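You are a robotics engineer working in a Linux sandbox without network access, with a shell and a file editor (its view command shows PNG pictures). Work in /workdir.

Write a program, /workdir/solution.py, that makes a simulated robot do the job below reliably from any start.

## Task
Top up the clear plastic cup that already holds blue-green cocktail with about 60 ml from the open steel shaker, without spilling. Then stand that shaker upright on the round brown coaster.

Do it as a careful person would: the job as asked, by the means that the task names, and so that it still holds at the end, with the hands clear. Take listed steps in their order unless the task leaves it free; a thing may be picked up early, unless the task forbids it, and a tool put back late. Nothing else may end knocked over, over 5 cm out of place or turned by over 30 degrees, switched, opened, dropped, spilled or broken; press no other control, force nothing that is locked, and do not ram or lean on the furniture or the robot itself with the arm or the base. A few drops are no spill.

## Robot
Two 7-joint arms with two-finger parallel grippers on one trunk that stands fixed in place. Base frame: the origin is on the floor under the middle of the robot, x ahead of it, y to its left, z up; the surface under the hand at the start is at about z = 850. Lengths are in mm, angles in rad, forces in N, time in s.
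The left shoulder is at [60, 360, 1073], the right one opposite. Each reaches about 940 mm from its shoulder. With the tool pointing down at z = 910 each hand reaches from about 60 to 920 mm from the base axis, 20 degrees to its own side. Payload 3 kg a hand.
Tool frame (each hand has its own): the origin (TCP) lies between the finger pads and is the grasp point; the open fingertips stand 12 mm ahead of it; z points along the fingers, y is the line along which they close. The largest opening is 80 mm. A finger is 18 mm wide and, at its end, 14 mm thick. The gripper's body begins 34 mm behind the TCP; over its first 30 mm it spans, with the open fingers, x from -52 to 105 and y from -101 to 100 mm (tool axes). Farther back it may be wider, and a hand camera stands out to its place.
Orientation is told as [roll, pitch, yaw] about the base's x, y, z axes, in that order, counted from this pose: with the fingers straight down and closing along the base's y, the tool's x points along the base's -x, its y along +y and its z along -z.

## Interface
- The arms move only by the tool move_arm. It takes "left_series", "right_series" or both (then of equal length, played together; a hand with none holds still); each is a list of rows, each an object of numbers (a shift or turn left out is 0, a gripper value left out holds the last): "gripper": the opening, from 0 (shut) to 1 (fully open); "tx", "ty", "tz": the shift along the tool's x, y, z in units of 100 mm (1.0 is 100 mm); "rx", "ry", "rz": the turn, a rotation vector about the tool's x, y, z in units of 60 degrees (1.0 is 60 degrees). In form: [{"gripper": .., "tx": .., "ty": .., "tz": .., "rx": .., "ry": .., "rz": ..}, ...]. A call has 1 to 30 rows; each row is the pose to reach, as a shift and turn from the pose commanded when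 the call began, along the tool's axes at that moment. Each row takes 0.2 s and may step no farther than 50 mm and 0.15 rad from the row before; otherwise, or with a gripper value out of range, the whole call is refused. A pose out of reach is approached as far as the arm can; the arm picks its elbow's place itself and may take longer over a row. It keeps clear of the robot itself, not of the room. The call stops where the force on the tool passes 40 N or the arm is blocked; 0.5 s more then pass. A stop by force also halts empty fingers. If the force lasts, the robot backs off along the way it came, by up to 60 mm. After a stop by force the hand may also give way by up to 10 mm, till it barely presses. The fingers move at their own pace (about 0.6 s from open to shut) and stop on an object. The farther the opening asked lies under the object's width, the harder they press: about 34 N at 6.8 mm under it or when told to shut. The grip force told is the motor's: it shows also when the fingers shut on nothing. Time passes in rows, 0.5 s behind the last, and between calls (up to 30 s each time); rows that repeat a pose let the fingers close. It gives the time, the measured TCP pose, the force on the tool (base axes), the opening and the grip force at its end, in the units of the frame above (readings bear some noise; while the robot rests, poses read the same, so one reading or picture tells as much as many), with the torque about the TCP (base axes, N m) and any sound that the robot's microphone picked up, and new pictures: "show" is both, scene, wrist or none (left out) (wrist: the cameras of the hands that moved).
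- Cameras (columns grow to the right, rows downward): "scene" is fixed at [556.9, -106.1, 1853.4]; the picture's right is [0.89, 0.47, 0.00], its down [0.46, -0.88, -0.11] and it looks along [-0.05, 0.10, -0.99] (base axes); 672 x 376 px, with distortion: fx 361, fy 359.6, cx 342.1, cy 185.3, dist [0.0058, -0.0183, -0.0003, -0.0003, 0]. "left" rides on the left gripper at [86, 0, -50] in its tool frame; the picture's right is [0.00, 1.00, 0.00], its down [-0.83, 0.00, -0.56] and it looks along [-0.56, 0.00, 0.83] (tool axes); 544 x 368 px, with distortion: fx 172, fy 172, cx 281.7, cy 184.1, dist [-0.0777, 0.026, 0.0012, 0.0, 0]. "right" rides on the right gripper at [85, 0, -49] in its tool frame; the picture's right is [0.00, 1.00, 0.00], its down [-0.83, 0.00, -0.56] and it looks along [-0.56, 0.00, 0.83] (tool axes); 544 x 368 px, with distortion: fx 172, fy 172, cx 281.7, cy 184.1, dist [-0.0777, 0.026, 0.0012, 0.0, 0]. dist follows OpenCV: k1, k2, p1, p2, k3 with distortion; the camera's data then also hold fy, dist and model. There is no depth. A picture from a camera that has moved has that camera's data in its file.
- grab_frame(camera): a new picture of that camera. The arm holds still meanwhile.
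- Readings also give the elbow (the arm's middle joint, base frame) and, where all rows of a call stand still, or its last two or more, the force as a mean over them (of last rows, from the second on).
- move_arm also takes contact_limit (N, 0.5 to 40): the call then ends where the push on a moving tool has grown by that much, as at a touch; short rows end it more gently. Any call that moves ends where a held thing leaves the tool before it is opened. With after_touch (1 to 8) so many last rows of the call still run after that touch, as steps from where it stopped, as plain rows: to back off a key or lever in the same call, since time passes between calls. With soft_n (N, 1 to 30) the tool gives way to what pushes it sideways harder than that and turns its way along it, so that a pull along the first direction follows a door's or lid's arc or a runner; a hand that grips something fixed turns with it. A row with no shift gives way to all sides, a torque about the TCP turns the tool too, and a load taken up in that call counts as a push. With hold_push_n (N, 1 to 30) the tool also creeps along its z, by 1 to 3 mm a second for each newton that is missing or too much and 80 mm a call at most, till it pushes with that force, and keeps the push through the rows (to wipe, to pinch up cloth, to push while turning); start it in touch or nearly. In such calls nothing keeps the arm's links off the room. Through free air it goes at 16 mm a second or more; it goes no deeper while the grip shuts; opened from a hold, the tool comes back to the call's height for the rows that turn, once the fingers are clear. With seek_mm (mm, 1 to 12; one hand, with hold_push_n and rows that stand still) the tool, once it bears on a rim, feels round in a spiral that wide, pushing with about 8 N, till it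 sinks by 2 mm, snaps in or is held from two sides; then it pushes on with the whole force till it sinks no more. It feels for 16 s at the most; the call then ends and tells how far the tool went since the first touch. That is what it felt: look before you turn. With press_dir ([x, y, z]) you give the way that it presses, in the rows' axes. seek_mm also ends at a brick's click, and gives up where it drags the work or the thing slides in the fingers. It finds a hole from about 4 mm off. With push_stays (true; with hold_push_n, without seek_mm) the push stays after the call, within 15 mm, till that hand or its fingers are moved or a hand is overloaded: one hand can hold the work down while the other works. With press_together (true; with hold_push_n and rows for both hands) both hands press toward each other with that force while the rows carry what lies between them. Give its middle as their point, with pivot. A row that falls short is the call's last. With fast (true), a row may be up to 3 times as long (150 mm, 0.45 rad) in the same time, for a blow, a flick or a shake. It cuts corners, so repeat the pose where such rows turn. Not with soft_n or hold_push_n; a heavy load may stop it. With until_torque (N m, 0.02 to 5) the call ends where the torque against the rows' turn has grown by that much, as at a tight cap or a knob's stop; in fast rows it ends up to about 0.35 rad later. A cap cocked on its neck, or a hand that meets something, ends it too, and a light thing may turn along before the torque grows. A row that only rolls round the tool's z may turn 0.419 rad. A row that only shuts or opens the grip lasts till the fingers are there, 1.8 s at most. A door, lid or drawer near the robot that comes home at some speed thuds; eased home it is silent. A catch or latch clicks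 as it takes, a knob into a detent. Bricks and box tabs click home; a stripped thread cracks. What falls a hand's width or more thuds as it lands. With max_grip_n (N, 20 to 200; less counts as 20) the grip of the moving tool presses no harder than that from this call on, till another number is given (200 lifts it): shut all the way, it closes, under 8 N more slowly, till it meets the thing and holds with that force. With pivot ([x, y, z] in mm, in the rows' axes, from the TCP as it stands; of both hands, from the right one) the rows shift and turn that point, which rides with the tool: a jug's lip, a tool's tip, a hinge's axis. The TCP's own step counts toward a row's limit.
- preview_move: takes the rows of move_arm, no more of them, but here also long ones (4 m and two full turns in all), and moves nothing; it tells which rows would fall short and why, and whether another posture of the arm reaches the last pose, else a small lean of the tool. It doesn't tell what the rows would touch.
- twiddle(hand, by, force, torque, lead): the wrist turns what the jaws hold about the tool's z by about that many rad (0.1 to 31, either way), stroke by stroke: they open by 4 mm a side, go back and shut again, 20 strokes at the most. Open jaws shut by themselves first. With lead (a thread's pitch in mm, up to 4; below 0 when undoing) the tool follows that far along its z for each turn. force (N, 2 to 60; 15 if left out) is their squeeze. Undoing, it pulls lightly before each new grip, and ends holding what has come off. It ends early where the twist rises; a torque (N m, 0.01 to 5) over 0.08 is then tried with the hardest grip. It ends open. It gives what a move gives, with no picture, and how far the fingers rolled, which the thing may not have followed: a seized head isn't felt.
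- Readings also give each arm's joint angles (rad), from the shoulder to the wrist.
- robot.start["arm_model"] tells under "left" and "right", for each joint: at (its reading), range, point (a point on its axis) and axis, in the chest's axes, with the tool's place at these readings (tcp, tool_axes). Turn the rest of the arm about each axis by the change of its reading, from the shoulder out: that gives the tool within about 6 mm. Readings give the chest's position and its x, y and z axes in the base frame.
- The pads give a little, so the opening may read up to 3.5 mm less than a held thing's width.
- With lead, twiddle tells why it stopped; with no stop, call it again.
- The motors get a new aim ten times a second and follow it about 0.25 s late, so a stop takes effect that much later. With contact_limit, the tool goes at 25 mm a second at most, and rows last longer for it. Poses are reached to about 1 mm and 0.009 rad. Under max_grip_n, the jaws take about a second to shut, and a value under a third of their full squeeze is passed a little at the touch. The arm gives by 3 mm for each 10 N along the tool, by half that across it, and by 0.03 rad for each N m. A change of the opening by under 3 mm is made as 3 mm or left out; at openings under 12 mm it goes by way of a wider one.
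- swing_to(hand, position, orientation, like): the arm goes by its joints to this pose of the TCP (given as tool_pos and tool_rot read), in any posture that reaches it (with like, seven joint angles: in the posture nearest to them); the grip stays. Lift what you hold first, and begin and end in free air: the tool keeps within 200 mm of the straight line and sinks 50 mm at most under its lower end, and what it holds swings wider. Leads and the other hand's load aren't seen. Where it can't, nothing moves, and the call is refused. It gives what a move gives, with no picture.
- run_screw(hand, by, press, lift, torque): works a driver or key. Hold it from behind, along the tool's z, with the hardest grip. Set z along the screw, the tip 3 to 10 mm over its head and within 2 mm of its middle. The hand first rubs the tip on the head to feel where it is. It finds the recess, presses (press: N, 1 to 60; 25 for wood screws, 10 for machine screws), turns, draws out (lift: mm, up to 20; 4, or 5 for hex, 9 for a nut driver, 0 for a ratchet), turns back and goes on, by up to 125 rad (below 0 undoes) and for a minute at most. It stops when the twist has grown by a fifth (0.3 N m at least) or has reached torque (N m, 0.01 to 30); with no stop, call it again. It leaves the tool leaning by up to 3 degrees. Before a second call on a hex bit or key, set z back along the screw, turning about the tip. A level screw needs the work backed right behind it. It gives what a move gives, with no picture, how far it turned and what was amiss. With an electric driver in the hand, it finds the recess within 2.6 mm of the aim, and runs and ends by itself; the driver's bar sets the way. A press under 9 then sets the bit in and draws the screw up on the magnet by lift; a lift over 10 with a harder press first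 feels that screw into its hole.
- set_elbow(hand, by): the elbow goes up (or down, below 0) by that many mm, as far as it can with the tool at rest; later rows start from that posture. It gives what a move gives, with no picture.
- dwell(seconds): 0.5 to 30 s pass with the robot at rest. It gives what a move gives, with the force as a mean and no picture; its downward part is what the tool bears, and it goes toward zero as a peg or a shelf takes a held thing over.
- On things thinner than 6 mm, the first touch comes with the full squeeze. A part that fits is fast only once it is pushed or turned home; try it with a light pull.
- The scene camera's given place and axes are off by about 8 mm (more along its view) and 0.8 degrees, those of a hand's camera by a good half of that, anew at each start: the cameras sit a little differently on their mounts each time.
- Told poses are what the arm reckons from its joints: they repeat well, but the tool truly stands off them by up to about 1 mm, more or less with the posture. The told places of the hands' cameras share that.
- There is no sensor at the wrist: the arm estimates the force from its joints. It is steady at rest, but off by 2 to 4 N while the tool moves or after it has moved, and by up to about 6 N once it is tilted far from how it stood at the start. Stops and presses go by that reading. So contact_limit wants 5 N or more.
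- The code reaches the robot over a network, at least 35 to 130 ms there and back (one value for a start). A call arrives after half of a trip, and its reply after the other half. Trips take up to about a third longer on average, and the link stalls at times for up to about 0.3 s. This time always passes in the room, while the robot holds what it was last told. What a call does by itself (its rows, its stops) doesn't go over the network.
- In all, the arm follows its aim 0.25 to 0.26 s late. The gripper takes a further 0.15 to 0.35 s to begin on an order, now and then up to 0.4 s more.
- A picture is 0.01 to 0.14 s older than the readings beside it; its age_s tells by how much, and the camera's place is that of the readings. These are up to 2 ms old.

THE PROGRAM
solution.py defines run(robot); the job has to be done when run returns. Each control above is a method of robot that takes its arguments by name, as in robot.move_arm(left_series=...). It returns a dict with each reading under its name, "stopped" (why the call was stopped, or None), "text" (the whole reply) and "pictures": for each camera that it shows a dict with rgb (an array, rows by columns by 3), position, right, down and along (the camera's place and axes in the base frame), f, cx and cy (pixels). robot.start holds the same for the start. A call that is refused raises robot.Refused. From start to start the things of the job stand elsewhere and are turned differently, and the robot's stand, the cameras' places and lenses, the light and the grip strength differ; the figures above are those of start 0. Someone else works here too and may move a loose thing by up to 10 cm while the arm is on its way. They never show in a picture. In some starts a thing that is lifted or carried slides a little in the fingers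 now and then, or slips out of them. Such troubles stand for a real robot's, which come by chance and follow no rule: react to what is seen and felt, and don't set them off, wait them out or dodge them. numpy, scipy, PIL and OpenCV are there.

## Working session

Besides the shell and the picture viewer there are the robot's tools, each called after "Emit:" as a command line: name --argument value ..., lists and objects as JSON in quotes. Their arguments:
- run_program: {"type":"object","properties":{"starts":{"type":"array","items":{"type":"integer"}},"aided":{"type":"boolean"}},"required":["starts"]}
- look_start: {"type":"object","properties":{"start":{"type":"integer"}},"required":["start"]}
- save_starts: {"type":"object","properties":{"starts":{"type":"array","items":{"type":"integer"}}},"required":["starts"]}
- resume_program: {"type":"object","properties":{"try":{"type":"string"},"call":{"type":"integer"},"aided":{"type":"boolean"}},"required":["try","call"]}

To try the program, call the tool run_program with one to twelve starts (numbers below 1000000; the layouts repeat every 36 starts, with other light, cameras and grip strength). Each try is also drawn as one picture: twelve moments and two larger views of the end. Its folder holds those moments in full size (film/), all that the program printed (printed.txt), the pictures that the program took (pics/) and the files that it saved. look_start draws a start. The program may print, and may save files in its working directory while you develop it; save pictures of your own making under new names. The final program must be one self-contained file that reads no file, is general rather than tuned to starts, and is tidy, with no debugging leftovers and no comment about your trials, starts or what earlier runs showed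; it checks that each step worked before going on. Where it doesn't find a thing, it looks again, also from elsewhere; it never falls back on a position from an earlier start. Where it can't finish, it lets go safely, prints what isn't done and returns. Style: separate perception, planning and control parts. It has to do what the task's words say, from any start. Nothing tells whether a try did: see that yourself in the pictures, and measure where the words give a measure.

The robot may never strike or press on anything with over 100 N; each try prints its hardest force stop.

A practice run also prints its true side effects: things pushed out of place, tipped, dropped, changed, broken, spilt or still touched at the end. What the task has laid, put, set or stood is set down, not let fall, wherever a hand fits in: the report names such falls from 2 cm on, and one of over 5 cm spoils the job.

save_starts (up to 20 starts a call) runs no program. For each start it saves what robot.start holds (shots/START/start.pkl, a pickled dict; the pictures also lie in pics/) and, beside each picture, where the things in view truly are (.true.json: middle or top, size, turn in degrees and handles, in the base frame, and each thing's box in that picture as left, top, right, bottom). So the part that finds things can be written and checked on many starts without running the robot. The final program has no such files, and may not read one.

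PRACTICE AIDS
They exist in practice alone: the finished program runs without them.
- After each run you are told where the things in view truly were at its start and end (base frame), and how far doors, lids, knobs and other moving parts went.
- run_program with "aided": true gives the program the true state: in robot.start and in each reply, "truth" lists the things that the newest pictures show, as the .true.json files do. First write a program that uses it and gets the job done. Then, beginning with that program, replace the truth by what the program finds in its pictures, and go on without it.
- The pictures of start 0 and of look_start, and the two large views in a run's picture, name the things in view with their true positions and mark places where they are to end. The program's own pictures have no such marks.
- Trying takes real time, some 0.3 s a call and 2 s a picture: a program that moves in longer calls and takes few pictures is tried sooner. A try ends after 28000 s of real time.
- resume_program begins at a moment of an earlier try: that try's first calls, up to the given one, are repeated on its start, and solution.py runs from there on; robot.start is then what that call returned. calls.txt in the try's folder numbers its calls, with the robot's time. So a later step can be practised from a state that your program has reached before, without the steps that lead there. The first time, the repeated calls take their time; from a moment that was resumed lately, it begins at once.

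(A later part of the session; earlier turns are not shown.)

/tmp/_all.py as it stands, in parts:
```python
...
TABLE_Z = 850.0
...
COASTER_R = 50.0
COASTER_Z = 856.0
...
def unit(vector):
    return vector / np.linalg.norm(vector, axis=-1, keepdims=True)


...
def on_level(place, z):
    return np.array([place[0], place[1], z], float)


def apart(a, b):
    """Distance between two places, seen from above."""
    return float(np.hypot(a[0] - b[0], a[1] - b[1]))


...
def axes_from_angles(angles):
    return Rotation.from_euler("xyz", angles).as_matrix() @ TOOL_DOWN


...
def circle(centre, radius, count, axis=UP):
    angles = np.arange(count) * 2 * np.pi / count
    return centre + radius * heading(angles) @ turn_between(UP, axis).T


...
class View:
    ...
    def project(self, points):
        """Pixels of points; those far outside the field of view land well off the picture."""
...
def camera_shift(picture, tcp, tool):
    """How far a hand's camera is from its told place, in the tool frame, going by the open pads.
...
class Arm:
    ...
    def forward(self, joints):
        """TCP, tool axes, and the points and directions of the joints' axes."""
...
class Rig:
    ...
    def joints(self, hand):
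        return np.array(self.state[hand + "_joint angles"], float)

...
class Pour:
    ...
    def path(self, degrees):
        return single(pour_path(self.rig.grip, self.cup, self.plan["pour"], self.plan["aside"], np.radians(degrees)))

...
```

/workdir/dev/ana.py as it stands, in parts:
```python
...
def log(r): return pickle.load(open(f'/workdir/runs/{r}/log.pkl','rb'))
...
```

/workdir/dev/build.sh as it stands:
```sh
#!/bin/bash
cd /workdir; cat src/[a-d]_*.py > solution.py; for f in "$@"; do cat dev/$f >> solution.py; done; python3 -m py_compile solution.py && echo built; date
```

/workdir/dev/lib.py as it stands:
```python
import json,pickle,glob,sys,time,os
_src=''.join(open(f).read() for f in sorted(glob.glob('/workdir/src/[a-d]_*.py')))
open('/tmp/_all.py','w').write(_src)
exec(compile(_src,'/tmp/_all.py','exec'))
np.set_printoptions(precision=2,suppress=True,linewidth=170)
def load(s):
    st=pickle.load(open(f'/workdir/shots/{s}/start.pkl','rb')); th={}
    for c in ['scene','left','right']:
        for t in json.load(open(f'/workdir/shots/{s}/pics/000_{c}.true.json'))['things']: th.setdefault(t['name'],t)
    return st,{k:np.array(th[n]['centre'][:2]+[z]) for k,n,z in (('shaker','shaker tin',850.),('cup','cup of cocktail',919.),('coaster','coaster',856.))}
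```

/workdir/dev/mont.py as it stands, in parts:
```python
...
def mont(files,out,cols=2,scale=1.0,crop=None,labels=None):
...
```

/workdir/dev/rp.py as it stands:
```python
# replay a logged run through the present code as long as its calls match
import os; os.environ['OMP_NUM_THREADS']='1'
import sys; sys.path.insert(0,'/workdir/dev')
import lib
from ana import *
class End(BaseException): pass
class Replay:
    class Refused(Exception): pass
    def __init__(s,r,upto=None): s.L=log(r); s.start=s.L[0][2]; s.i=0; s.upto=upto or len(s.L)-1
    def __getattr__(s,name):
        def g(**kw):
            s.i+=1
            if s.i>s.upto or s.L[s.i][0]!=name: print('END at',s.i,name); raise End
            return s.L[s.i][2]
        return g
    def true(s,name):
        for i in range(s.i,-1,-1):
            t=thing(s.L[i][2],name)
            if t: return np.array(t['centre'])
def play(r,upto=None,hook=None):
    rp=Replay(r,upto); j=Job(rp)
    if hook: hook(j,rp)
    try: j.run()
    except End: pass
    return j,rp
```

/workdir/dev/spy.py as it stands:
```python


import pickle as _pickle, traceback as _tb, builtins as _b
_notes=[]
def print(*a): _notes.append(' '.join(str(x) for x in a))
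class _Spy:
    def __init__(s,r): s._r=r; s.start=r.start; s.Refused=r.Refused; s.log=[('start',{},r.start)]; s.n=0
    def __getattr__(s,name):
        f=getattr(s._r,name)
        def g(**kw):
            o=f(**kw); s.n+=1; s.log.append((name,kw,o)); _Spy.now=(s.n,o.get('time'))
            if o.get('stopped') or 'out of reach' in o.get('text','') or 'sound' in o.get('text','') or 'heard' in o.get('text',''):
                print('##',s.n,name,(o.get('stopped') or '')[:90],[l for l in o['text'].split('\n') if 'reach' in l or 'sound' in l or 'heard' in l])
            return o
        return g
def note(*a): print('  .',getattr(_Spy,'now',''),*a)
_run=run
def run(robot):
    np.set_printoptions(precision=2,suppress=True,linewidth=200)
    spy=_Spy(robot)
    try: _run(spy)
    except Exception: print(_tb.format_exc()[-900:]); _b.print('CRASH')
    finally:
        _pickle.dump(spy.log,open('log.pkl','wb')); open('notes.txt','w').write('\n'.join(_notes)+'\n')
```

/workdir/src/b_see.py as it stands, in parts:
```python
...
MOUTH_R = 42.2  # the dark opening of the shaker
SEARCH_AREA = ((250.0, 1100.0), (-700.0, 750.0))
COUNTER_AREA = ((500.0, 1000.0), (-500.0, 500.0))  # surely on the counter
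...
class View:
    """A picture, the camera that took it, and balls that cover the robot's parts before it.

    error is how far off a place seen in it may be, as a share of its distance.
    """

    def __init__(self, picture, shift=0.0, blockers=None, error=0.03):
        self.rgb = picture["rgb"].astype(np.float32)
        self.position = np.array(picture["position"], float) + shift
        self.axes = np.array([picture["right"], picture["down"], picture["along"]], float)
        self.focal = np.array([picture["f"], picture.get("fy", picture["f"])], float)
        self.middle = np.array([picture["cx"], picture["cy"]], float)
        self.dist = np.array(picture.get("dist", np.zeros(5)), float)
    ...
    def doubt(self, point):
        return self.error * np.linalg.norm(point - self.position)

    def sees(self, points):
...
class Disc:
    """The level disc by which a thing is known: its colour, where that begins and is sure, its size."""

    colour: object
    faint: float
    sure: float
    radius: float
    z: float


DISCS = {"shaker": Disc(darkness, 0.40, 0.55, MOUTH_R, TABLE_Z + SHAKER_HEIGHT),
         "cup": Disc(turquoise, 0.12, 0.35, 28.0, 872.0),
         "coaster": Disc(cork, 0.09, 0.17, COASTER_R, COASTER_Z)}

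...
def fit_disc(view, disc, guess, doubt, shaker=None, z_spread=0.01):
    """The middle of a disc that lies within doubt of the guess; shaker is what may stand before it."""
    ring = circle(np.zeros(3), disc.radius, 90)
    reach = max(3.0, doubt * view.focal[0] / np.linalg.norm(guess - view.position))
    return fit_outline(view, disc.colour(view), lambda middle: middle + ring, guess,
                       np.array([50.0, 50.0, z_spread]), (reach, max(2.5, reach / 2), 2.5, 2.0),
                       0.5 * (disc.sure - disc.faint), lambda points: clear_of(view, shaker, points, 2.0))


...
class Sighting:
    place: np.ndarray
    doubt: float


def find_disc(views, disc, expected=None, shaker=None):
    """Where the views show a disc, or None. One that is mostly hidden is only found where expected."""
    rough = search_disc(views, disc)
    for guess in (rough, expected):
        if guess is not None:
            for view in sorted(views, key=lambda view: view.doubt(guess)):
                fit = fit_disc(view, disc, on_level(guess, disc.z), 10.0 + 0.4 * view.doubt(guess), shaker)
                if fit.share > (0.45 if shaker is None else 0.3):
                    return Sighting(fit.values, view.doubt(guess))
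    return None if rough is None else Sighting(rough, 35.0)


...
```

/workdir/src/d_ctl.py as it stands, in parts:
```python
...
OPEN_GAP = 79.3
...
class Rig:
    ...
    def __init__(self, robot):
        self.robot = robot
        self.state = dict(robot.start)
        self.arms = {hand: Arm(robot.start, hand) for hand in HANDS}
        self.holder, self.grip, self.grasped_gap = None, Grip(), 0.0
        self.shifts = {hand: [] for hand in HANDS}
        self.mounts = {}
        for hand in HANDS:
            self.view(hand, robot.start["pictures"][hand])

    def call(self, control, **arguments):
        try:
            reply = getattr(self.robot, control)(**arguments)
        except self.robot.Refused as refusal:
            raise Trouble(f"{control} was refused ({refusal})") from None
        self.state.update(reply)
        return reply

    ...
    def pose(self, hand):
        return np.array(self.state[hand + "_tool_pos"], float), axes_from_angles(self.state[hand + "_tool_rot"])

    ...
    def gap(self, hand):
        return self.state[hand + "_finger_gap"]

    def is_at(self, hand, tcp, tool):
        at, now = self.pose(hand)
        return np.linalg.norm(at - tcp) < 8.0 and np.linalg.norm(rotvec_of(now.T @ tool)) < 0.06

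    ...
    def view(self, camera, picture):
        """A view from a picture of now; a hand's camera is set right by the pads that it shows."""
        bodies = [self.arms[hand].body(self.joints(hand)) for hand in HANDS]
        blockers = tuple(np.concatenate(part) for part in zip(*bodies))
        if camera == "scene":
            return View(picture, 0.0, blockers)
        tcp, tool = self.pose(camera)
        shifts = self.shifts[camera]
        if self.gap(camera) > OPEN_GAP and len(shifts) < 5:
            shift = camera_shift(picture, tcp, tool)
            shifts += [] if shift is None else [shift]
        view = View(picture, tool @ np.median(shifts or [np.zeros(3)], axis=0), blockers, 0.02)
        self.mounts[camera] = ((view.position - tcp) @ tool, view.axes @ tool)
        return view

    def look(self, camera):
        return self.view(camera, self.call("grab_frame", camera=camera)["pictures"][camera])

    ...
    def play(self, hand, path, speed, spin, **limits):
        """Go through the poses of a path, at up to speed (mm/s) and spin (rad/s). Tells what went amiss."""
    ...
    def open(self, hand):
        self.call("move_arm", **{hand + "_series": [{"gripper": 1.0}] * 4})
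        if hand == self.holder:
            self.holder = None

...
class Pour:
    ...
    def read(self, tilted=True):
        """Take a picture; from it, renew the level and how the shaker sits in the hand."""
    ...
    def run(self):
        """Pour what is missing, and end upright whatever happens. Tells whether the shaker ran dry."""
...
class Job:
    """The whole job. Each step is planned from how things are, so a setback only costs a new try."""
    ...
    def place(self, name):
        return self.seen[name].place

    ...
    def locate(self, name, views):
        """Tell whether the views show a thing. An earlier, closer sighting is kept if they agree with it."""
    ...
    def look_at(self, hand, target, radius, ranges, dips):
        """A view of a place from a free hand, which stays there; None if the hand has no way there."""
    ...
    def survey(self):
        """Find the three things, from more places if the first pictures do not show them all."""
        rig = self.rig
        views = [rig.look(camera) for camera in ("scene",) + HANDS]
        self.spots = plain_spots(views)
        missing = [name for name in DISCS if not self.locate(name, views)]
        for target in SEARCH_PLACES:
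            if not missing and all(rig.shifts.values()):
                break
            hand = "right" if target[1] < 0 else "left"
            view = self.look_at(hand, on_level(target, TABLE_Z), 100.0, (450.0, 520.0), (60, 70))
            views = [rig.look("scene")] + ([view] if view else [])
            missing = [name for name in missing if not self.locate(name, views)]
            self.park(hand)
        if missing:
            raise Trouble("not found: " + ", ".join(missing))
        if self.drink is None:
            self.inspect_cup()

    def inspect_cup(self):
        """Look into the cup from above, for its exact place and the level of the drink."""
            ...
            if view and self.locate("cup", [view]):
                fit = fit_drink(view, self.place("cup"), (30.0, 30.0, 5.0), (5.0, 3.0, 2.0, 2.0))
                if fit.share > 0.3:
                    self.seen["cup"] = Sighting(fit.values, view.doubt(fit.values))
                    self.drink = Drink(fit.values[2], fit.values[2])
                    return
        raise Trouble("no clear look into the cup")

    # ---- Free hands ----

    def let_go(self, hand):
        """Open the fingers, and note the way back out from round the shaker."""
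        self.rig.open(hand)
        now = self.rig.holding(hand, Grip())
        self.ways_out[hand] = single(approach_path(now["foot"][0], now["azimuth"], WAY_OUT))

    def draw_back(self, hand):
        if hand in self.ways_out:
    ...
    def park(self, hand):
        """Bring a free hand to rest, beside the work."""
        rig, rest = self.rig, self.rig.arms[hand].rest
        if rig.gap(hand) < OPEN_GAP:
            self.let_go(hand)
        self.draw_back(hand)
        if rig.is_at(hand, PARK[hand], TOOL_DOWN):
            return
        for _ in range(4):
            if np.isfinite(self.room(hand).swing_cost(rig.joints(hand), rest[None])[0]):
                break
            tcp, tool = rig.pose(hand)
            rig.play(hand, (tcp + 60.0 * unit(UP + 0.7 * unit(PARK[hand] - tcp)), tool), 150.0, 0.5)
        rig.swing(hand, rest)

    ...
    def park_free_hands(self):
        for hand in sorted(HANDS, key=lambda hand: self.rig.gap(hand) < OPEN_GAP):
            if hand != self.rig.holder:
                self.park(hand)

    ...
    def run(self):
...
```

View /tmp/m.png

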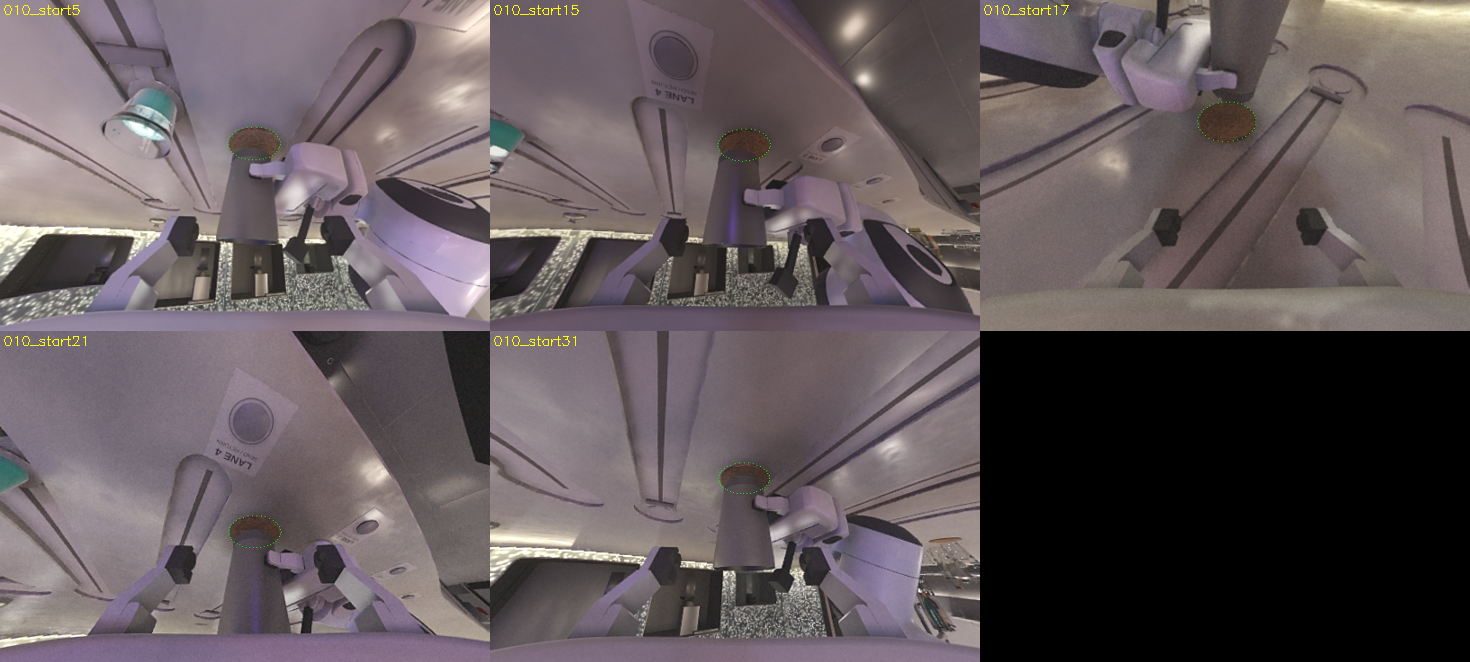

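```bash
cd /workdir && python3 - <<'E'
p='src/b_see.py'; s=open(p).read()
def rep(a,b,n=1):
    global s
    assert s.count(a)>=1,a
    s=s.replace(a,b)
rep('SEARCH_AREA = ((250.0, 1100.0), (-700.0, 750.0))','SEARCH_AREA = ((300.0, 1100.0), (-700.0, 750.0))')
rep('''    error is how far off a place seen in it may be, as a share of its distance.
''','''    error is how far off a place seen in it from straight above may be, as a share of its distance.
''')
rep('''        return self.error * np.linalg.norm(point - self.position)
''','''        """How far off a place on a known level may be; a slanting look makes it worse."""
        sight = self.position - point
        return self.error * (sight @ sight) / max(sight[2], 1.0)
''')
rep('''    z: float


DISCS''','''    z: float
    thickness: float = 0.0


DISCS''')
rep('Disc(cork, 0.09, 0.17, COASTER_R, COASTER_Z)}','Disc(cork, 0.09, 0.17, COASTER_R, COASTER_Z, COASTER_Z - TABLE_Z)}')
rep('''    ring = circle(np.zeros(3), disc.radius, 90)
    reach =''','''    ring = circle(np.zeros(3), disc.radius, 90)
    ring[ring @ (view.position - guess) > disc.radius ** 2, 2] -= disc.thickness  # the side that shows
    reach =''')
rep('''    reach = max(3.0, doubt * view.focal[0]''','''    reach = max(3.0, min(doubt, 25.0) * view.focal[0]''')
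open(p,'w').write(s)
p='src/d_ctl.py'; s=open(p).read()
rep('''        self.mounts = {}
''','''        self.mounts, self.scene_shift = {}, None
''')
rep('''    def is_at(self''','''    def is_open(self, hand):
        return self.gap(hand) > OPEN_GAP and self.state[hand + "_finger_force"] < 5.0

    def is_at(self''')
rep('''            return View(picture, 0.0, blockers)
''','''            if self.scene_shift is None:
                return View(picture, 0.0, blockers, 0.03)
            return View(picture, self.scene_shift, blockers, 0.018)
''')
rep('self.mounts, self.scene_shift = {}, None','self.mounts, self.scene_shift = {}, None')
rep('if self.gap(camera) > OPEN_GAP and len(shifts) < 5:','if self.is_open(camera) and len(shifts) < 5:')
rep('        if rig.gap(hand) < OPEN_GAP:\n','        if not rig.is_open(hand):\n')
rep('key=lambda hand: self.rig.gap(hand) < OPEN_GAP)','key=self.rig.is_open, reverse=True)')
rep('''        if self.drink is None:
            self.inspect_cup()
''','''        if self.drink is None:
            self.inspect_cup()
            self.true_up_scene()
''')
rep('''    # ---- Free hands ----
''','''    def true_up_scene(self):
        """Set the scene camera right by the cup, which is known from close by, and look anew with it."""
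        found = find_disc([self.rig.look("scene")], DISCS["cup"])
        if found and found.fitted and apart(found.place, self.place("cup")) < 1.5 * found.doubt:
            self.rig.scene_shift = on_level(self.place("cup") - found.place, 0.0)
            view = self.rig.look("scene")
            for name in ("shaker", "coaster"):
                self.locate(name, [view])

    # ---- Free hands ----
''')
open(p,'w').write(s)
p='src/b_see.py'; s=open(p).read()
rep('''    doubt: float


def find_disc''','''    doubt: float
    fitted: bool = True  # by its outline, and not just by its colour


def find_disc''')
rep('Sighting(rough, 35.0)','Sighting(rough, 35.0, False)')
open(p,'w').write(s)
E
cat > dev/cal.py <<'E'


def _looks(job,tag):
    rig=job.rig; cup=on_level(job.place('cup'),880.); out=[]
    job.park_free_hands()
    for ranges,dips in (((150.,170.,),(80,)),((150.,170.,190.),(62,)),):
        v=job.look_at('right',cup,30.,ranges,dips)
        if v is None: continue
        tcp,tool=rig.pose('right'); back=unit(v.position-cup); out.append(_Spy.now[0])
        for d in (60,150):
            rig.play('right',(tcp+d*back,tool),100.,.5); rig.call('dwell',seconds=.5); rig.look('right'); out.append(_Spy.now[0])
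        job.ways_out.pop('right'); job.park('right')
    print('LOOKS',tag,out)
def _run(robot):
    job=Job(robot); job.park_free_hands(); job.survey(); _looks(job,'before'); job.run(); _looks(job,'after'); print('DRINK',job.drink)
E
dev/build.sh spy.py cal.py
```

```text
built
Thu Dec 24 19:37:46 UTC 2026
```

Emit:
run_program --starts '[11,0,18,20]' --aided true

```text
start 11: the program ran to its end; ended at 41 s after 30 calls; force stops 0; side effects: none; picture: runs/011_start11/film.png
truly, at the start (base frame, mm): shaker tin middle [882.0, -96.0, 920.0], turned 69.0 degrees; cup of cocktail middle [706.0, -302.0, 882.0], turned -90.0 degrees; coaster middle [849.0, 145.0, 853.0], turned 144.0 degrees; third lane button middle [438.0, 242.0, 853.0], slid to -0.0 (shut 0.0, open 3.0); fourth lane button middle [434.0, -56.0, 853.0], slid to -0.0 (shut 0.0, open 3.0); fifth lane carriage middle [684.0, -308.0, 843.0], slid to 600.0 (shut 0.0, open 674.0); fifth lane button middle [458.0, -360.0, 853.0], slid to -0.0 (shut 0.0, open 3.0)
truly, at the end (base frame, mm): shaker tin middle [882.0, -96.0, 920.0], turned 69.0 degrees; cup of cocktail middle [706.0, -302.0, 882.0], turned -90.0 degrees; coaster middle [849.0, 145.0, 853.0], turned 144.0 degrees; second lane button middle [474.0, 524.0, 853.0], slid to -0.0 (shut 0.0, open 3.0); fifth lane button middle [458.0, -360.0, 853.0], slid to -0.0 (shut 0.0, open 3.0); sixth lane button middle [492.0, -655.0, 853.0], slid to -0.0 (shut 0.0, open 3.0); third lane button middle [438.0, 242.0, 853.0], slid to -0.0 (shut 0.0, open 3.0)
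truly, parts that move: third lane button slides from 0 (shut) to 3 (open) mm: -0 at the start, -0 to -0 on the way, -0 at the end; fourth lane button slides from 0 (shut) to 3 (open) mm: -0 at the start, -0 to -0 on the way, -0 at the end; fifth lane carriage slides from 0 (shut) to 674 (open) mm: 600 at the start, 600 to 600 on the way, 600 at the end; fifth lane button slides from 0 (shut) to 3 (open) mm: -0 at the start, -0 to -0 on the way, -0 at the end; sixth lane button slides from 0 (shut) to 3 (open) mm: -0 at the start, -0 to -0 on the way, -0 at the end; second lane button slides from 0 (shut) to 3 (open) mm: -0 at the start, -0 to -0 on the way, -0 at the end
CRASH

start 0: the program ran to its end; ended at 187 s after 150 calls; force stops 0; side effects: none; picture: runs/011_start0/film.png
truly, at the start (base frame, mm): shaker tin middle [583.0, -94.0, 920.0], turned 129.0 degrees; cup of cocktail middle [656.0, -252.0, 882.0], turned -90.0 degrees; coaster middle [548.0, 167.0, 853.0], turned 141.0 degrees; fifth lane button middle [408.0, -310.0, 853.0], slid to -0.0 (shut 0.0, open 3.0); fifth lane carriage middle [634.0, -258.0, 843.0], slid to 600.0 (shut 0.0, open 674.0); third lane button middle [388.0, 292.0, 853.0], slid to -0.0 (shut 0.0, open 3.0); fourth lane button middle [384.0, -6.0, 853.0], slid to -0.0 (shut 0.0, open 3.0)
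truly, at the end (base frame, mm): shaker tin middle [549.0, 169.0, 926.0], turned 138.0 degrees; cup of cocktail middle [656.0, -252.0, 882.0], turned -90.0 degrees; coaster middle [548.0, 167.0, 853.0], turned 141.0 degrees; second lane button middle [424.0, 574.0, 853.0], slid to -0.0 (shut 0.0, open 3.0); sixth lane button middle [442.0, -605.0, 853.0], slid to -0.0 (shut 0.0, open 3.0); fifth lane button middle [408.0, -310.0, 853.0], slid to -0.0 (shut 0.0, open 3.0); third lane button middle [388.0, 292.0, 853.0], slid to -0.0 (shut 0.0, open 3.0)
truly, parts that move: fifth lane button slides from 0 (shut) to 3 (open) mm: -0 at the start, -0 to -0 on the way, -0 at the end; fifth lane carriage slides from 0 (shut) to 674 (open) mm: 600 at the start, 600 to 600 on the way, 600 at the end; third lane button slides from 0 (shut) to 3 (open) mm: -0 at the start, -0 to -0 on the way, -0 at the end; fourth lane button slides from 0 (shut) to 3 (open) mm: -0 at the start, -0 to -0 on the way, -0 at the end; sixth lane button slides from 0 (shut) to 3 (open) mm: -0 at the start, -0 to -0 on the way, -0 at the end; second lane button slides from 0 (shut) to 3 (open) mm: -0 at the start, -0 to -0 on the way, -0 at the end

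start 18: the program ran to its end; ended at 187 s after 144 calls; force stops 0; side effects: none; picture: runs/011_start18/film.png
truly, at the start (base frame, mm): shaker tin middle [378.0, -34.0, 920.0], turned 27.0 degrees; cup of cocktail middle [656.0, -202.0, 882.0], turned -90.0 degrees; coaster middle [439.0, 463.0, 853.0], turned 101.0 degrees; third lane button middle [388.0, 342.0, 853.0], slid to -0.0 (shut 0.0, open 3.0); fifth lane carriage middle [634.0, -208.0, 843.0], slid to 600.0 (shut 0.0, open 674.0); fifth lane button middle [408.0, -260.0, 853.0], slid to -0.0 (shut 0.0, open 3.0); second lane button middle [424.0, 624.0, 853.0], slid to -0.0 (shut 0.0, open 3.0)
truly, at the end (base frame, mm): shaker tin middle [439.0, 455.0, 926.0], turned 43.0 degrees; cup of cocktail middle [656.0, -202.0, 882.0], turned -90.0 degrees; coaster middle [439.0, 462.0, 853.0], turned 101.0 degrees; sixth lane button middle [442.0, -555.0, 853.0], slid to -0.0 (shut 0.0, open 3.0); third lane button middle [388.0, 342.0, 853.0], slid to -0.0 (shut 0.0, open 3.0); fifth lane button middle [408.0, -260.0, 853.0], slid to -0.0 (shut 0.0, open 3.0)
truly, parts that move: third lane button slides from 0 (shut) to 3 (open) mm: -0 at the start, -0 to -0 on the way, -0 at the end; fifth lane carriage slides from 0 (shut) to 674 (open) mm: 600 at the start, 600 to 600 on the way, 600 at the end; fifth lane button slides from 0 (shut) to 3 (open) mm: -0 at the start, -0 to -0 on the way, -0 at the end; second lane button slides from 0 (shut) to 3 (open) mm: -0 at the start, -0 to -0 on the way, -0 at the end; sixth lane button slides from 0 (shut) to 3 (open) mm: -0 at the start, -0 to -0 on the way, -0 at the end; fourth lane button slides from 0 (shut) to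 3 (open) mm: -0 at the start, -0 to -0 on the way, -0 at the end

start 20: the program ran to its end; ended at 50 s after 30 calls; force stops 0; side effects: none; picture: runs/011_start20/film.png
truly, at the start (base frame, mm): shaker tin middle [809.0, -150.0, 920.0], turned -4.0 degrees; cup of cocktail middle [756.0, -302.0, 882.0], turned -90.0 degrees; coaster middle [796.0, 126.0, 853.0], turned -12.0 degrees; third lane button middle [488.0, 242.0, 853.0], slid to -0.0 (shut 0.0, open 3.0); fourth lane button middle [484.0, -56.0, 853.0], slid to -0.0 (shut 0.0, open 3.0); fifth lane button middle [508.0, -360.0, 853.0], slid to -0.0 (shut 0.0, open 3.0); fifth lane carriage middle [734.0, -308.0, 843.0], slid to 600.0 (shut 0.0, open 674.0)
truly, at the end (base frame, mm): shaker tin middle [809.0, -150.0, 920.0], turned -4.0 degrees; cup of cocktail middle [756.0, -302.0, 882.0], turned -90.0 degrees; coaster middle [796.0, 126.0, 853.0], turned -12.0 degrees; second lane button middle [524.0, 524.0, 853.0], slid to -0.0 (shut 0.0, open 3.0); fifth lane button middle [508.0, -360.0, 853.0], slid to -0.0 (shut 0.0, open 3.0); sixth lane button middle [542.0, -655.0, 853.0], slid to -0.0 (shut 0.0, open 3.0); third lane button middle [488.0, 242.0, 853.0], slid to -0.0 (shut 0.0, open 3.0)
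truly, parts that move: third lane button slides from 0 (shut) to 3 (open) mm: -0 at the start, -0 to -0 on the way, -0 at the end; fourth lane button slides from 0 (shut) to 3 (open) mm: -0 at the start, -0 to -0 on the way, -0 at the end; fifth lane button slides from 0 (shut) to 3 (open) mm: -0 at the start, -0 to -0 on the way, -0 at the end; fifth lane carriage slides from 0 (shut) to 674 (open) mm: 600 at the start, 600 to 600 on the way, 600 at the end; sixth lane button slides from 0 (shut) to 3 (open) mm: -0 at the start, -0 to -0 on the way, -0 at the end; second lane button slides from 0 (shut) to 3 (open) mm: -0 at the start, -0 to -0 on the way, -0 at the end
CRASH
```

```bash
cd /workdir && for r in runs/011_*; do echo "== $r"; cat $r/notes.txt | cut -c1-400; done; tail -5 runs/011_start11/calls.txt | cut -c1-200; python3 - <<'E'
import sys; sys.path.insert(0,'/workdir/dev')
from ana import *
for r in ('011_start11','011_start20'):
    L=log(r)
    for i in range(len(L)-6,len(L)):
        n,kw,o=L[i]; print(i,n,o['time'],o['right_tool_pos'],o['right_tool_rot'],o['right_joint angles'],{k:np.round(v,2) for k,v in kw.items() if k in('position','like','orientation')})
    print(L[-1][2]['text'][:600])
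E
```

```text
== runs/011_start0
LOOKS before [15, 18, 21, 25, 28, 31]
## 121 move_arm stopped in row 15 (left hand): the force on the tool changed by as much as was asked; the  []
Poured about 65 ml.
LOOKS after [133, 136, 139, 143, 146, 149]
DRINK Drink(first=np.float64(873.1570514751619), level=np.float64(895.8520144591068))
== runs/011_start11
.look_at(hand, on_level(target, TABLE_Z), 100.0, (450.0, 520.0), (60, 70))
  File "solution.py", line 1241, in look_at
    return lookout and self.watch(hand, lookout)
                       ~~~~~~~~~~^^^^^^^^^^^^^^^
  File "solution.py", line 1226, in watch
    self.rig.swing(hand, lookout.entry)
    ~~~~~~~~~~~~~~^^^^^^^^^^^^^^^^^^^^^
  File "solution.py", line 1068, in swing
    stopped = self.call("swing_to", hand=hand, position=tcp.tolist(), like=joints.tolist(),
              ~~~~~~~~~^^^^^^^^^^^^^^^^^^^^^^^^^^^^^^^^^^^^^^^^^^^^^^^^^^^^^^^^^^^^^^^^^^^^
                        orientation=angles_from_axes(tool).tolist())["stopped"]
                        ^^^^^^^^^^^^^^^^^^^^^^^^^^^^^^^^^^^^^^^^^^^^
  File "solution.py", line 988, in call
    raise Trouble(f"{control} was refused ({refusal})") from None
<run_path>.Trouble: swing_to was refused (it found no way there; nothing moved)

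== runs/011_start18
LOOKS before [15, 18, 21, 25, 28, 31]
Poured about 62 ml.
LOOKS after [127, 130, 133, 137, 140, 143]
DRINK Drink(first=np.float64(872.4261380841696), level=np.float64(894.1854252405651))
== runs/011_start20
.look_at(hand, on_level(target, TABLE_Z), 100.0, (450.0, 520.0), (60, 70))
  File "solution.py", line 1241, in look_at
    return lookout and self.watch(hand, lookout)
                       ~~~~~~~~~~^^^^^^^^^^^^^^^
  File "solution.py", line 1226, in watch
    self.rig.swing(hand, lookout.entry)
    ~~~~~~~~~~~~~~^^^^^^^^^^^^^^^^^^^^^
  File "solution.py", line 1068, in swing
    stopped = self.call("swing_to", hand=hand, position=tcp.tolist(), like=joints.tolist(),
              ~~~~~~~~~^^^^^^^^^^^^^^^^^^^^^^^^^^^^^^^^^^^^^^^^^^^^^^^^^^^^^^^^^^^^^^^^^^^^
                        orientation=angles_from_axes(tool).tolist())["stopped"]
                        ^^^^^^^^^^^^^^^^^^^^^^^^^^^^^^^^^^^^^^^^^^^^
  File "solution.py", line 988, in call
    raise Trouble(f"{control} was refused ({refusal})") from None
<run_path>.Trouble: swing_to was refused (it found no way there; nothing moved)

25 35.3 s move_arm
26 35.4 s grab_frame
27 35.5 s grab_frame
28 37.6 s move_arm
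29 40.1 s swing_to
24 swing_to 33.5 [399.5, -470.1, 1230.1] [0.002, -0.002, -0.003] [-0.073, -0.642, -0.173, 2.257, -0.101, 1.517, -0.202] {'position': array([ 677.21,  274.69, 1307.35]), 'like': array([ 0.1 ,  0.23,  0.05,  1.18, -0.01,  1.65,  0.01]), 'orientation': array([-0.  , -0.09, -0.14])}
25 move_arm 35.3 [399.5, -470.1, 1230.1] [0.002, -0.002, -0.003] [-0.073, -0.642, -0.173, 2.257, -0.101, 1.517, -0.202] {}Traceback (most recent call last):
  File "<stdin>", line 6, in <module>
KeyError: 'time'
```

```bash
cd /workdir && cat > /tmp/a.py <<'E'
import sys; sys.path.insert(0,'/workdir/dev')
from rp import *
NM={'shaker':'shaker tin','cup':'cup of cocktail','coaster':'coaster'}
def hook(j,rp):
    lo=j.locate
    def g(name,views):
        r=lo(name,views); print(rp.i,name,r,j.seen.get(name),{k:len(v) for k,v in j.rig.shifts.items()}); return r
    j.locate=g
    sw=j.rig.swing
    def h(hand,q): print('swing',hand,j.rig.joints(hand),'->',q,j.rig.arms[hand].forward(q[None])[0]); sw(hand,q)
    j.rig.swing=h
for r in sys.argv[1:]:
    print(r); play(r,None,hook)
E
python3 /tmp/a.py 011_start11 011_start20 | cut -c1-220
```

```text
011_start11
swing right [ 0.12 -0.05  0.07  1.68  0.    1.51  0.18] -> [-0.07 -0.64 -0.18  2.26 -0.1   1.52 -0.2 ] [[ 400. -470. 1230.]]
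swing left [ 0.24 -0.27  0.16  2.1   0.04  1.3   0.39] -> [ 0.02 -0.65 -0.24  2.25 -0.14  1.52 -0.16] [[ 400.  470. 1230.]]
5 shaker True Sighting(place=array([883.31, -93.36, 990.  ]), doubt=np.float64(25.847228940929746), fitted=True) {'right': 2, 'left': 0}
5 cup True Sighting(place=array([ 704.37, -302.97,  872.  ]), doubt=np.float64(31.669405510601248), fitted=True) {'right': 2, 'left': 0}
5 coaster True Sighting(place=array([846.99, 153.43, 856.  ]), doubt=np.float64(31.039815176861833), fitted=True) {'right': 2, 'left': 0}
swing right [-0.05 -0.64 -0.18  2.25 -0.11  1.52 -0.19] -> [ 0.24 -0.68  0.01  2.14  0.    1.24 -0.  ] [[ 453.76 -260.37 1343.16]]
swing right [ 0.23 -0.68  0.01  2.15  0.01  1.24 -0.01] -> [-0.07 -0.64 -0.18  2.26 -0.1   1.52 -0.2 ] [[ 400. -470. 1230.]]
swing left [ 0.01 -0.65 -0.23  2.25 -0.14  1.52 -0.17] -> [ 0.65 -0.69 -0.25  2.13 -0.24  1.26  0.2 ] [[ 459.83  260.09 1340.65]]
swing left [ 0.6  -0.69 -0.23  2.14 -0.21  1.24  0.18] -> [ 0.02 -0.65 -0.24  2.25 -0.14  1.52 -0.16] [[ 400.  470. 1230.]]
swing right [-0.07 -0.64 -0.17  2.26 -0.1   1.52 -0.2 ] -> [-0.31  0.3   0.47  1.11  0.14  1.42 -0.7 ] [[ 732.73 -274.25 1343.07]]
swing right [-0.26  0.29  0.4   1.12  0.17  1.41 -0.71] -> [-0.07 -0.64 -0.18  2.26 -0.1   1.52 -0.2 ] [[ 400. -470. 1230.]]
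swing left [ 0.01 -0.65 -0.23  2.25 -0.14  1.52 -0.16] -> [ 0.1   0.23  0.05  1.18 -0.01  1.65  0.01] [[ 677.21  274.69 1307.35]]
swing left [ 0.1   0.23  0.05  1.17 -0.01  1.66  0.01] -> [ 0.02 -0.65 -0.24  2.25 -0.14  1.52 -0.16] [[ 400.  470. 1230.]]
swing right [-0.07 -0.64 -0.17  2.26 -0.1   1.52 -0.2 ] -> [ 0.1  -1.05 -0.15  2.31 -0.24  1.45  0.24] [[ 335.43 -434.45 1343.07]]
END at 30 swing_to
011_start20
swing right [ 0.04 -0.05 -0.01  1.67  0.    1.51  0.03] -> [-0.09 -0.64 -0.16  2.26 -0.1   1.52 -0.21] [[ 400. -470. 1230.]]
swing left [ 0.26  0.05  0.12  1.72 -0.01  1.37  0.38] -> [-0.   -0.65 -0.22  2.25 -0.13  1.52 -0.17] [[ 400.  470. 1230.]]
5 shaker True Sighting(place=array([ 805.77, -139.6 ,  990.  ]), doubt=np.float64(25.692064536659878), fitted=True) {'right': 0, 'left': 0}
5 cup True Sighting(place=array([ 753.58, -286.19,  872.  ]), doubt=np.float64(31.92692994687915), fitted=True) {'right': 0, 'left': 0}
5 coaster True Sighting(place=array([794.78, 133.7 , 856.  ]), doubt=np.float64(24.479554716981134), fitted=True) {'right': 0, 'left': 0}
swing right [-0.08 -0.64 -0.17  2.26 -0.1   1.52 -0.21] -> [ 0.25 -0.66 -0.    2.13 -0.    1.23  0.  ] [[ 460.54 -259.97 1342.67]]
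swing right [ 0.24 -0.66  0.    2.13  0.    1.24  0.  ] -> [-0.09 -0.64 -0.16  2.26 -0.1   1.52 -0.21] [[ 400. -470. 1230.]]
swing left [ 0.   -0.65 -0.22  2.26 -0.13  1.52 -0.17] -> [ 0.05 -0.51  0.14  1.98  0.07  1.57 -0.07] [[ 449.76  263.05 1307.09]]
swing left [ 0.06 -0.51  0.13  1.99  0.07  1.57 -0.07] -> [-0.   -0.65 -0.22  2.25 -0.13  1.52 -0.17] [[ 400.  470. 1230.]]
swing right [-0.09 -0.64 -0.16  2.25 -0.09  1.52 -0.21] -> [ 0.34 -0.25 -0.08  2.16 -0.05  0.36 -3.11] [[ 644.66 -204.15 1283.6 ]]
swing right [ 0.35 -0.26 -0.08  2.17 -0.07  0.36 -3.09] -> [-0.09 -0.64 -0.16  2.26 -0.1   1.52 -0.21] [[ 400. -470. 1230.]]
swing left [-0.01 -0.65 -0.21  2.25 -0.13  1.52 -0.18] -> [ 0.1   0.23  0.05  1.18 -0.01  1.64  0.01] [[ 676.45  273.94 1307.16]]
swing left [ 0.14  0.23 -0.01  1.18  0.01  1.65  0.  ] -> [-0.   -0.65 -0.22  2.25 -0.13  1.52 -0.17] [[ 400.  470. 1230.]]
swing right [-0.09 -0.64 -0.16  2.25 -0.09  1.52 -0.22] -> [ 0.09 -1.03 -0.15  2.3  -0.24  1.44  0.24] [[ 341.29 -436.13 1342.31]]
END at 30 swing_to
```

```bash
cd /workdir && cat > /tmp/a.py <<'E'
import sys; sys.path.insert(0,'/workdir/dev')
from ana import *
for r in sys.argv[1:]:
    L=log(r); print(r,[(o.get('left_finger_gap'),o.get('left_finger_force'),o.get('right_finger_gap'),o.get('right_finger_force')) for n,k,o in L[:3]])
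import lib
for r in sys.argv[1:]:
    L=log(r); st={}
    for i,(n,k,o) in enumerate(L[:30]):
        st.update(o)
        for c,p in (o.get('pictures') or {}).items():
            if c!='scene':
                tcp,tool=np.array(st[c+'_tool_pos']),axes_from_angles(st[c+'_tool_rot'])
                print(r,i,c,camera_shift(p,tcp,tool))
E
python3 /tmp/a.py 010_start11 011_start11 011_start20 | cut -c1-220; grep -n "pursue\|rest" src/c_plan.py | head
```

```text
010_start11 [(80.0, 0.0, 80.0, 0.1), (80.0, 0.1, 80.0, 0.0), (80.0, 0.0, 80.0, 0.0)]
011_start11 [(80.0, 0.0, 80.0, 0.1), (80.0, 0.1, 80.0, 0.0), (80.0, 0.0, 80.0, 0.1)]
011_start20 [(80.1, 0.1, 80.1, 0.0), (80.1, 0.1, 80.1, 0.0), (80.1, 0.0, 80.1, 0.0)]
010_start11 0 right [-3.41 -0.92  4.6 ]
010_start11 0 left None
010_start11 4 right [-3.43 -0.81  4.4 ]
010_start11 5 left [-2.2  -4.29 -5.13]
010_start11 8 right [-3.27 -0.86  4.37]
010_start11 13 left [-2.15 -5.34 -5.44]
010_start11 17 right [-3.63 -0.85  4.23]
010_start11 18 left [-2.15 -3.87 -4.83]
010_start11 21 left [-2.23 -5.28 -5.35]
010_start11 25 right [-3.83 -0.95  4.35]
010_start11 26 left None
010_start11 29 left [-2.36 -5.31 -5.46]
011_start11 0 right [-3.41 -0.92  4.6 ]
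011_start11 0 left None
011_start11 4 right [-3.67 -0.62  4.73]
011_start11 5 left None
011_start11 8 right [-3.04 -0.65  4.11]
011_start11 14 left None
011_start11 20 right None
011_start11 26 left None
011_start20 0 right None
011_start20 0 left None
011_start20 4 right None
011_start20 5 left None
011_start20 8 right None
011_start20 14 left None
011_start20 20 right None
011_start20 26 left [-6.74 -7.37  5.42]
55:        self.rest = self.pursue(self.zero[None], PARK[hand][None], TOOL_DOWN[None], 40)[0][0]
69:    def pursue(self, joints, tcp, tool, rounds):
92:        joints, arrived = self.pursue(guesses, tcp[index], tool[index], 30)
181:            reached, arrived = self.arm.pursue(joints[live], tcp[live, step], tool[live, step], 4)
330:    """Ways to swing from rest to the shaker and take it."""
341:    options["cost"] += room.adding(shaker_posts(foot)).swing_cost(arm.rest, options["entry"])
379:        postures.append(arm.pursue(postures[-1][None], tcp[None], tool[None], 6)[0][0])
433:            options["cost"] += room.swing_cost(room.arm.rest, options["entry"])
474:        room = Room(arm, cup_posts(cup), rival.body(rival.rest))
```

```bash
cd /workdir && cat > /tmp/a.py <<'E'
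import sys; sys.path.insert(0,'/workdir/dev')
from ana import *
import lib
FO=lib.fit_outline; last={}
def fo(view,image,of,guess,*a):
    f=FO(view,image,of,guess,*a); last.update(f=f,px=view.project(of(f.values)).reshape(-1,2),guess=guess); return f
lib.fit_outline=fo
ims=[];labs=[]
for r,idx in (('011_start11',(0,5,14)),('011_start20',(0,4,5,8,26))):
    L=log(r); st={}
    for i,(n,k,o) in enumerate(L[:30]):
        st.update(o)
        for c,p in (o.get('pictures') or {}).items():
            if c!='scene' and i in idx:
                tcp,tool=np.array(st[c+'_tool_pos']),axes_from_angles(st[c+'_tool_rot'])
                camera_shift(p,tcp,tool); print(r,i,c,last['guess'],last['f'])
                im=cv2.resize(p['rgb'][...,::-1],None,fx=4,fy=4,interpolation=cv2.INTER_CUBIC)
                for u,v in last['px']: cv2.circle(im,(int(u*4+1.5),int(v*4+1.5)),1,(0,255,0),-1)
                m=(last['px'].reshape(2,-1,2).mean(1)*4).astype(int)
                ims.append(np.hstack([im[y-125:y+125,x-125:x+125] for x,y in m])); labs.append(f"{r} {i} {c} {last['f'].share:.2f}")
mont(ims,'/tmp/m.png',3,1,labels=labs)
E
python3 /tmp/a.py
```

```text
011_start11 0 right [-4. -2.  4.] Fit(values=array([-3.41, -0.92,  4.6 ]), share=np.float64(0.8333333333333334))
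011_start11 0 left [-4. -4. -6.] Fit(values=array([-2.2 , -4.07, -6.03]), share=np.float64(0.5555555555555556))
011_start11 5 left [-4. -4. -6.] Fit(values=array([-2.7 , -4.65, -5.26]), share=np.float64(0.6388888888888888))
011_start11 14 left [-4. -4. -6.] Fit(values=array([-2.28, -4.31, -5.26]), share=np.float64(0.5972222222222222))
011_start20 0 right [-12.   0.   2.] Fit(values=array([-11.09,  -0.57,   3.27]), share=np.float64(0.5833333333333334))
011_start20 0 left [-4. -8.  6.] Fit(values=array([-6.26, -7.67,  6.15]), share=np.float64(0.5694444444444444))
011_start20 4 right [-10.   0.   4.] Fit(values=array([-10.03,  -0.62,   3.16]), share=np.float64(0.6111111111111112))
011_start20 5 left [-6. -6.  6.] Fit(values=array([-6.4 , -6.91,  5.99]), share=np.float64(0.5833333333333334))
011_start20 8 right [-10.   0.   4.] Fit(values=array([-9.54, -0.65,  3.82]), share=np.float64(0.6388888888888888))
011_start20 26 left [-6. -8.  4.] Fit(values=array([-6.74, -7.37,  5.42]), share=np.float64(0.6944444444444444))
```

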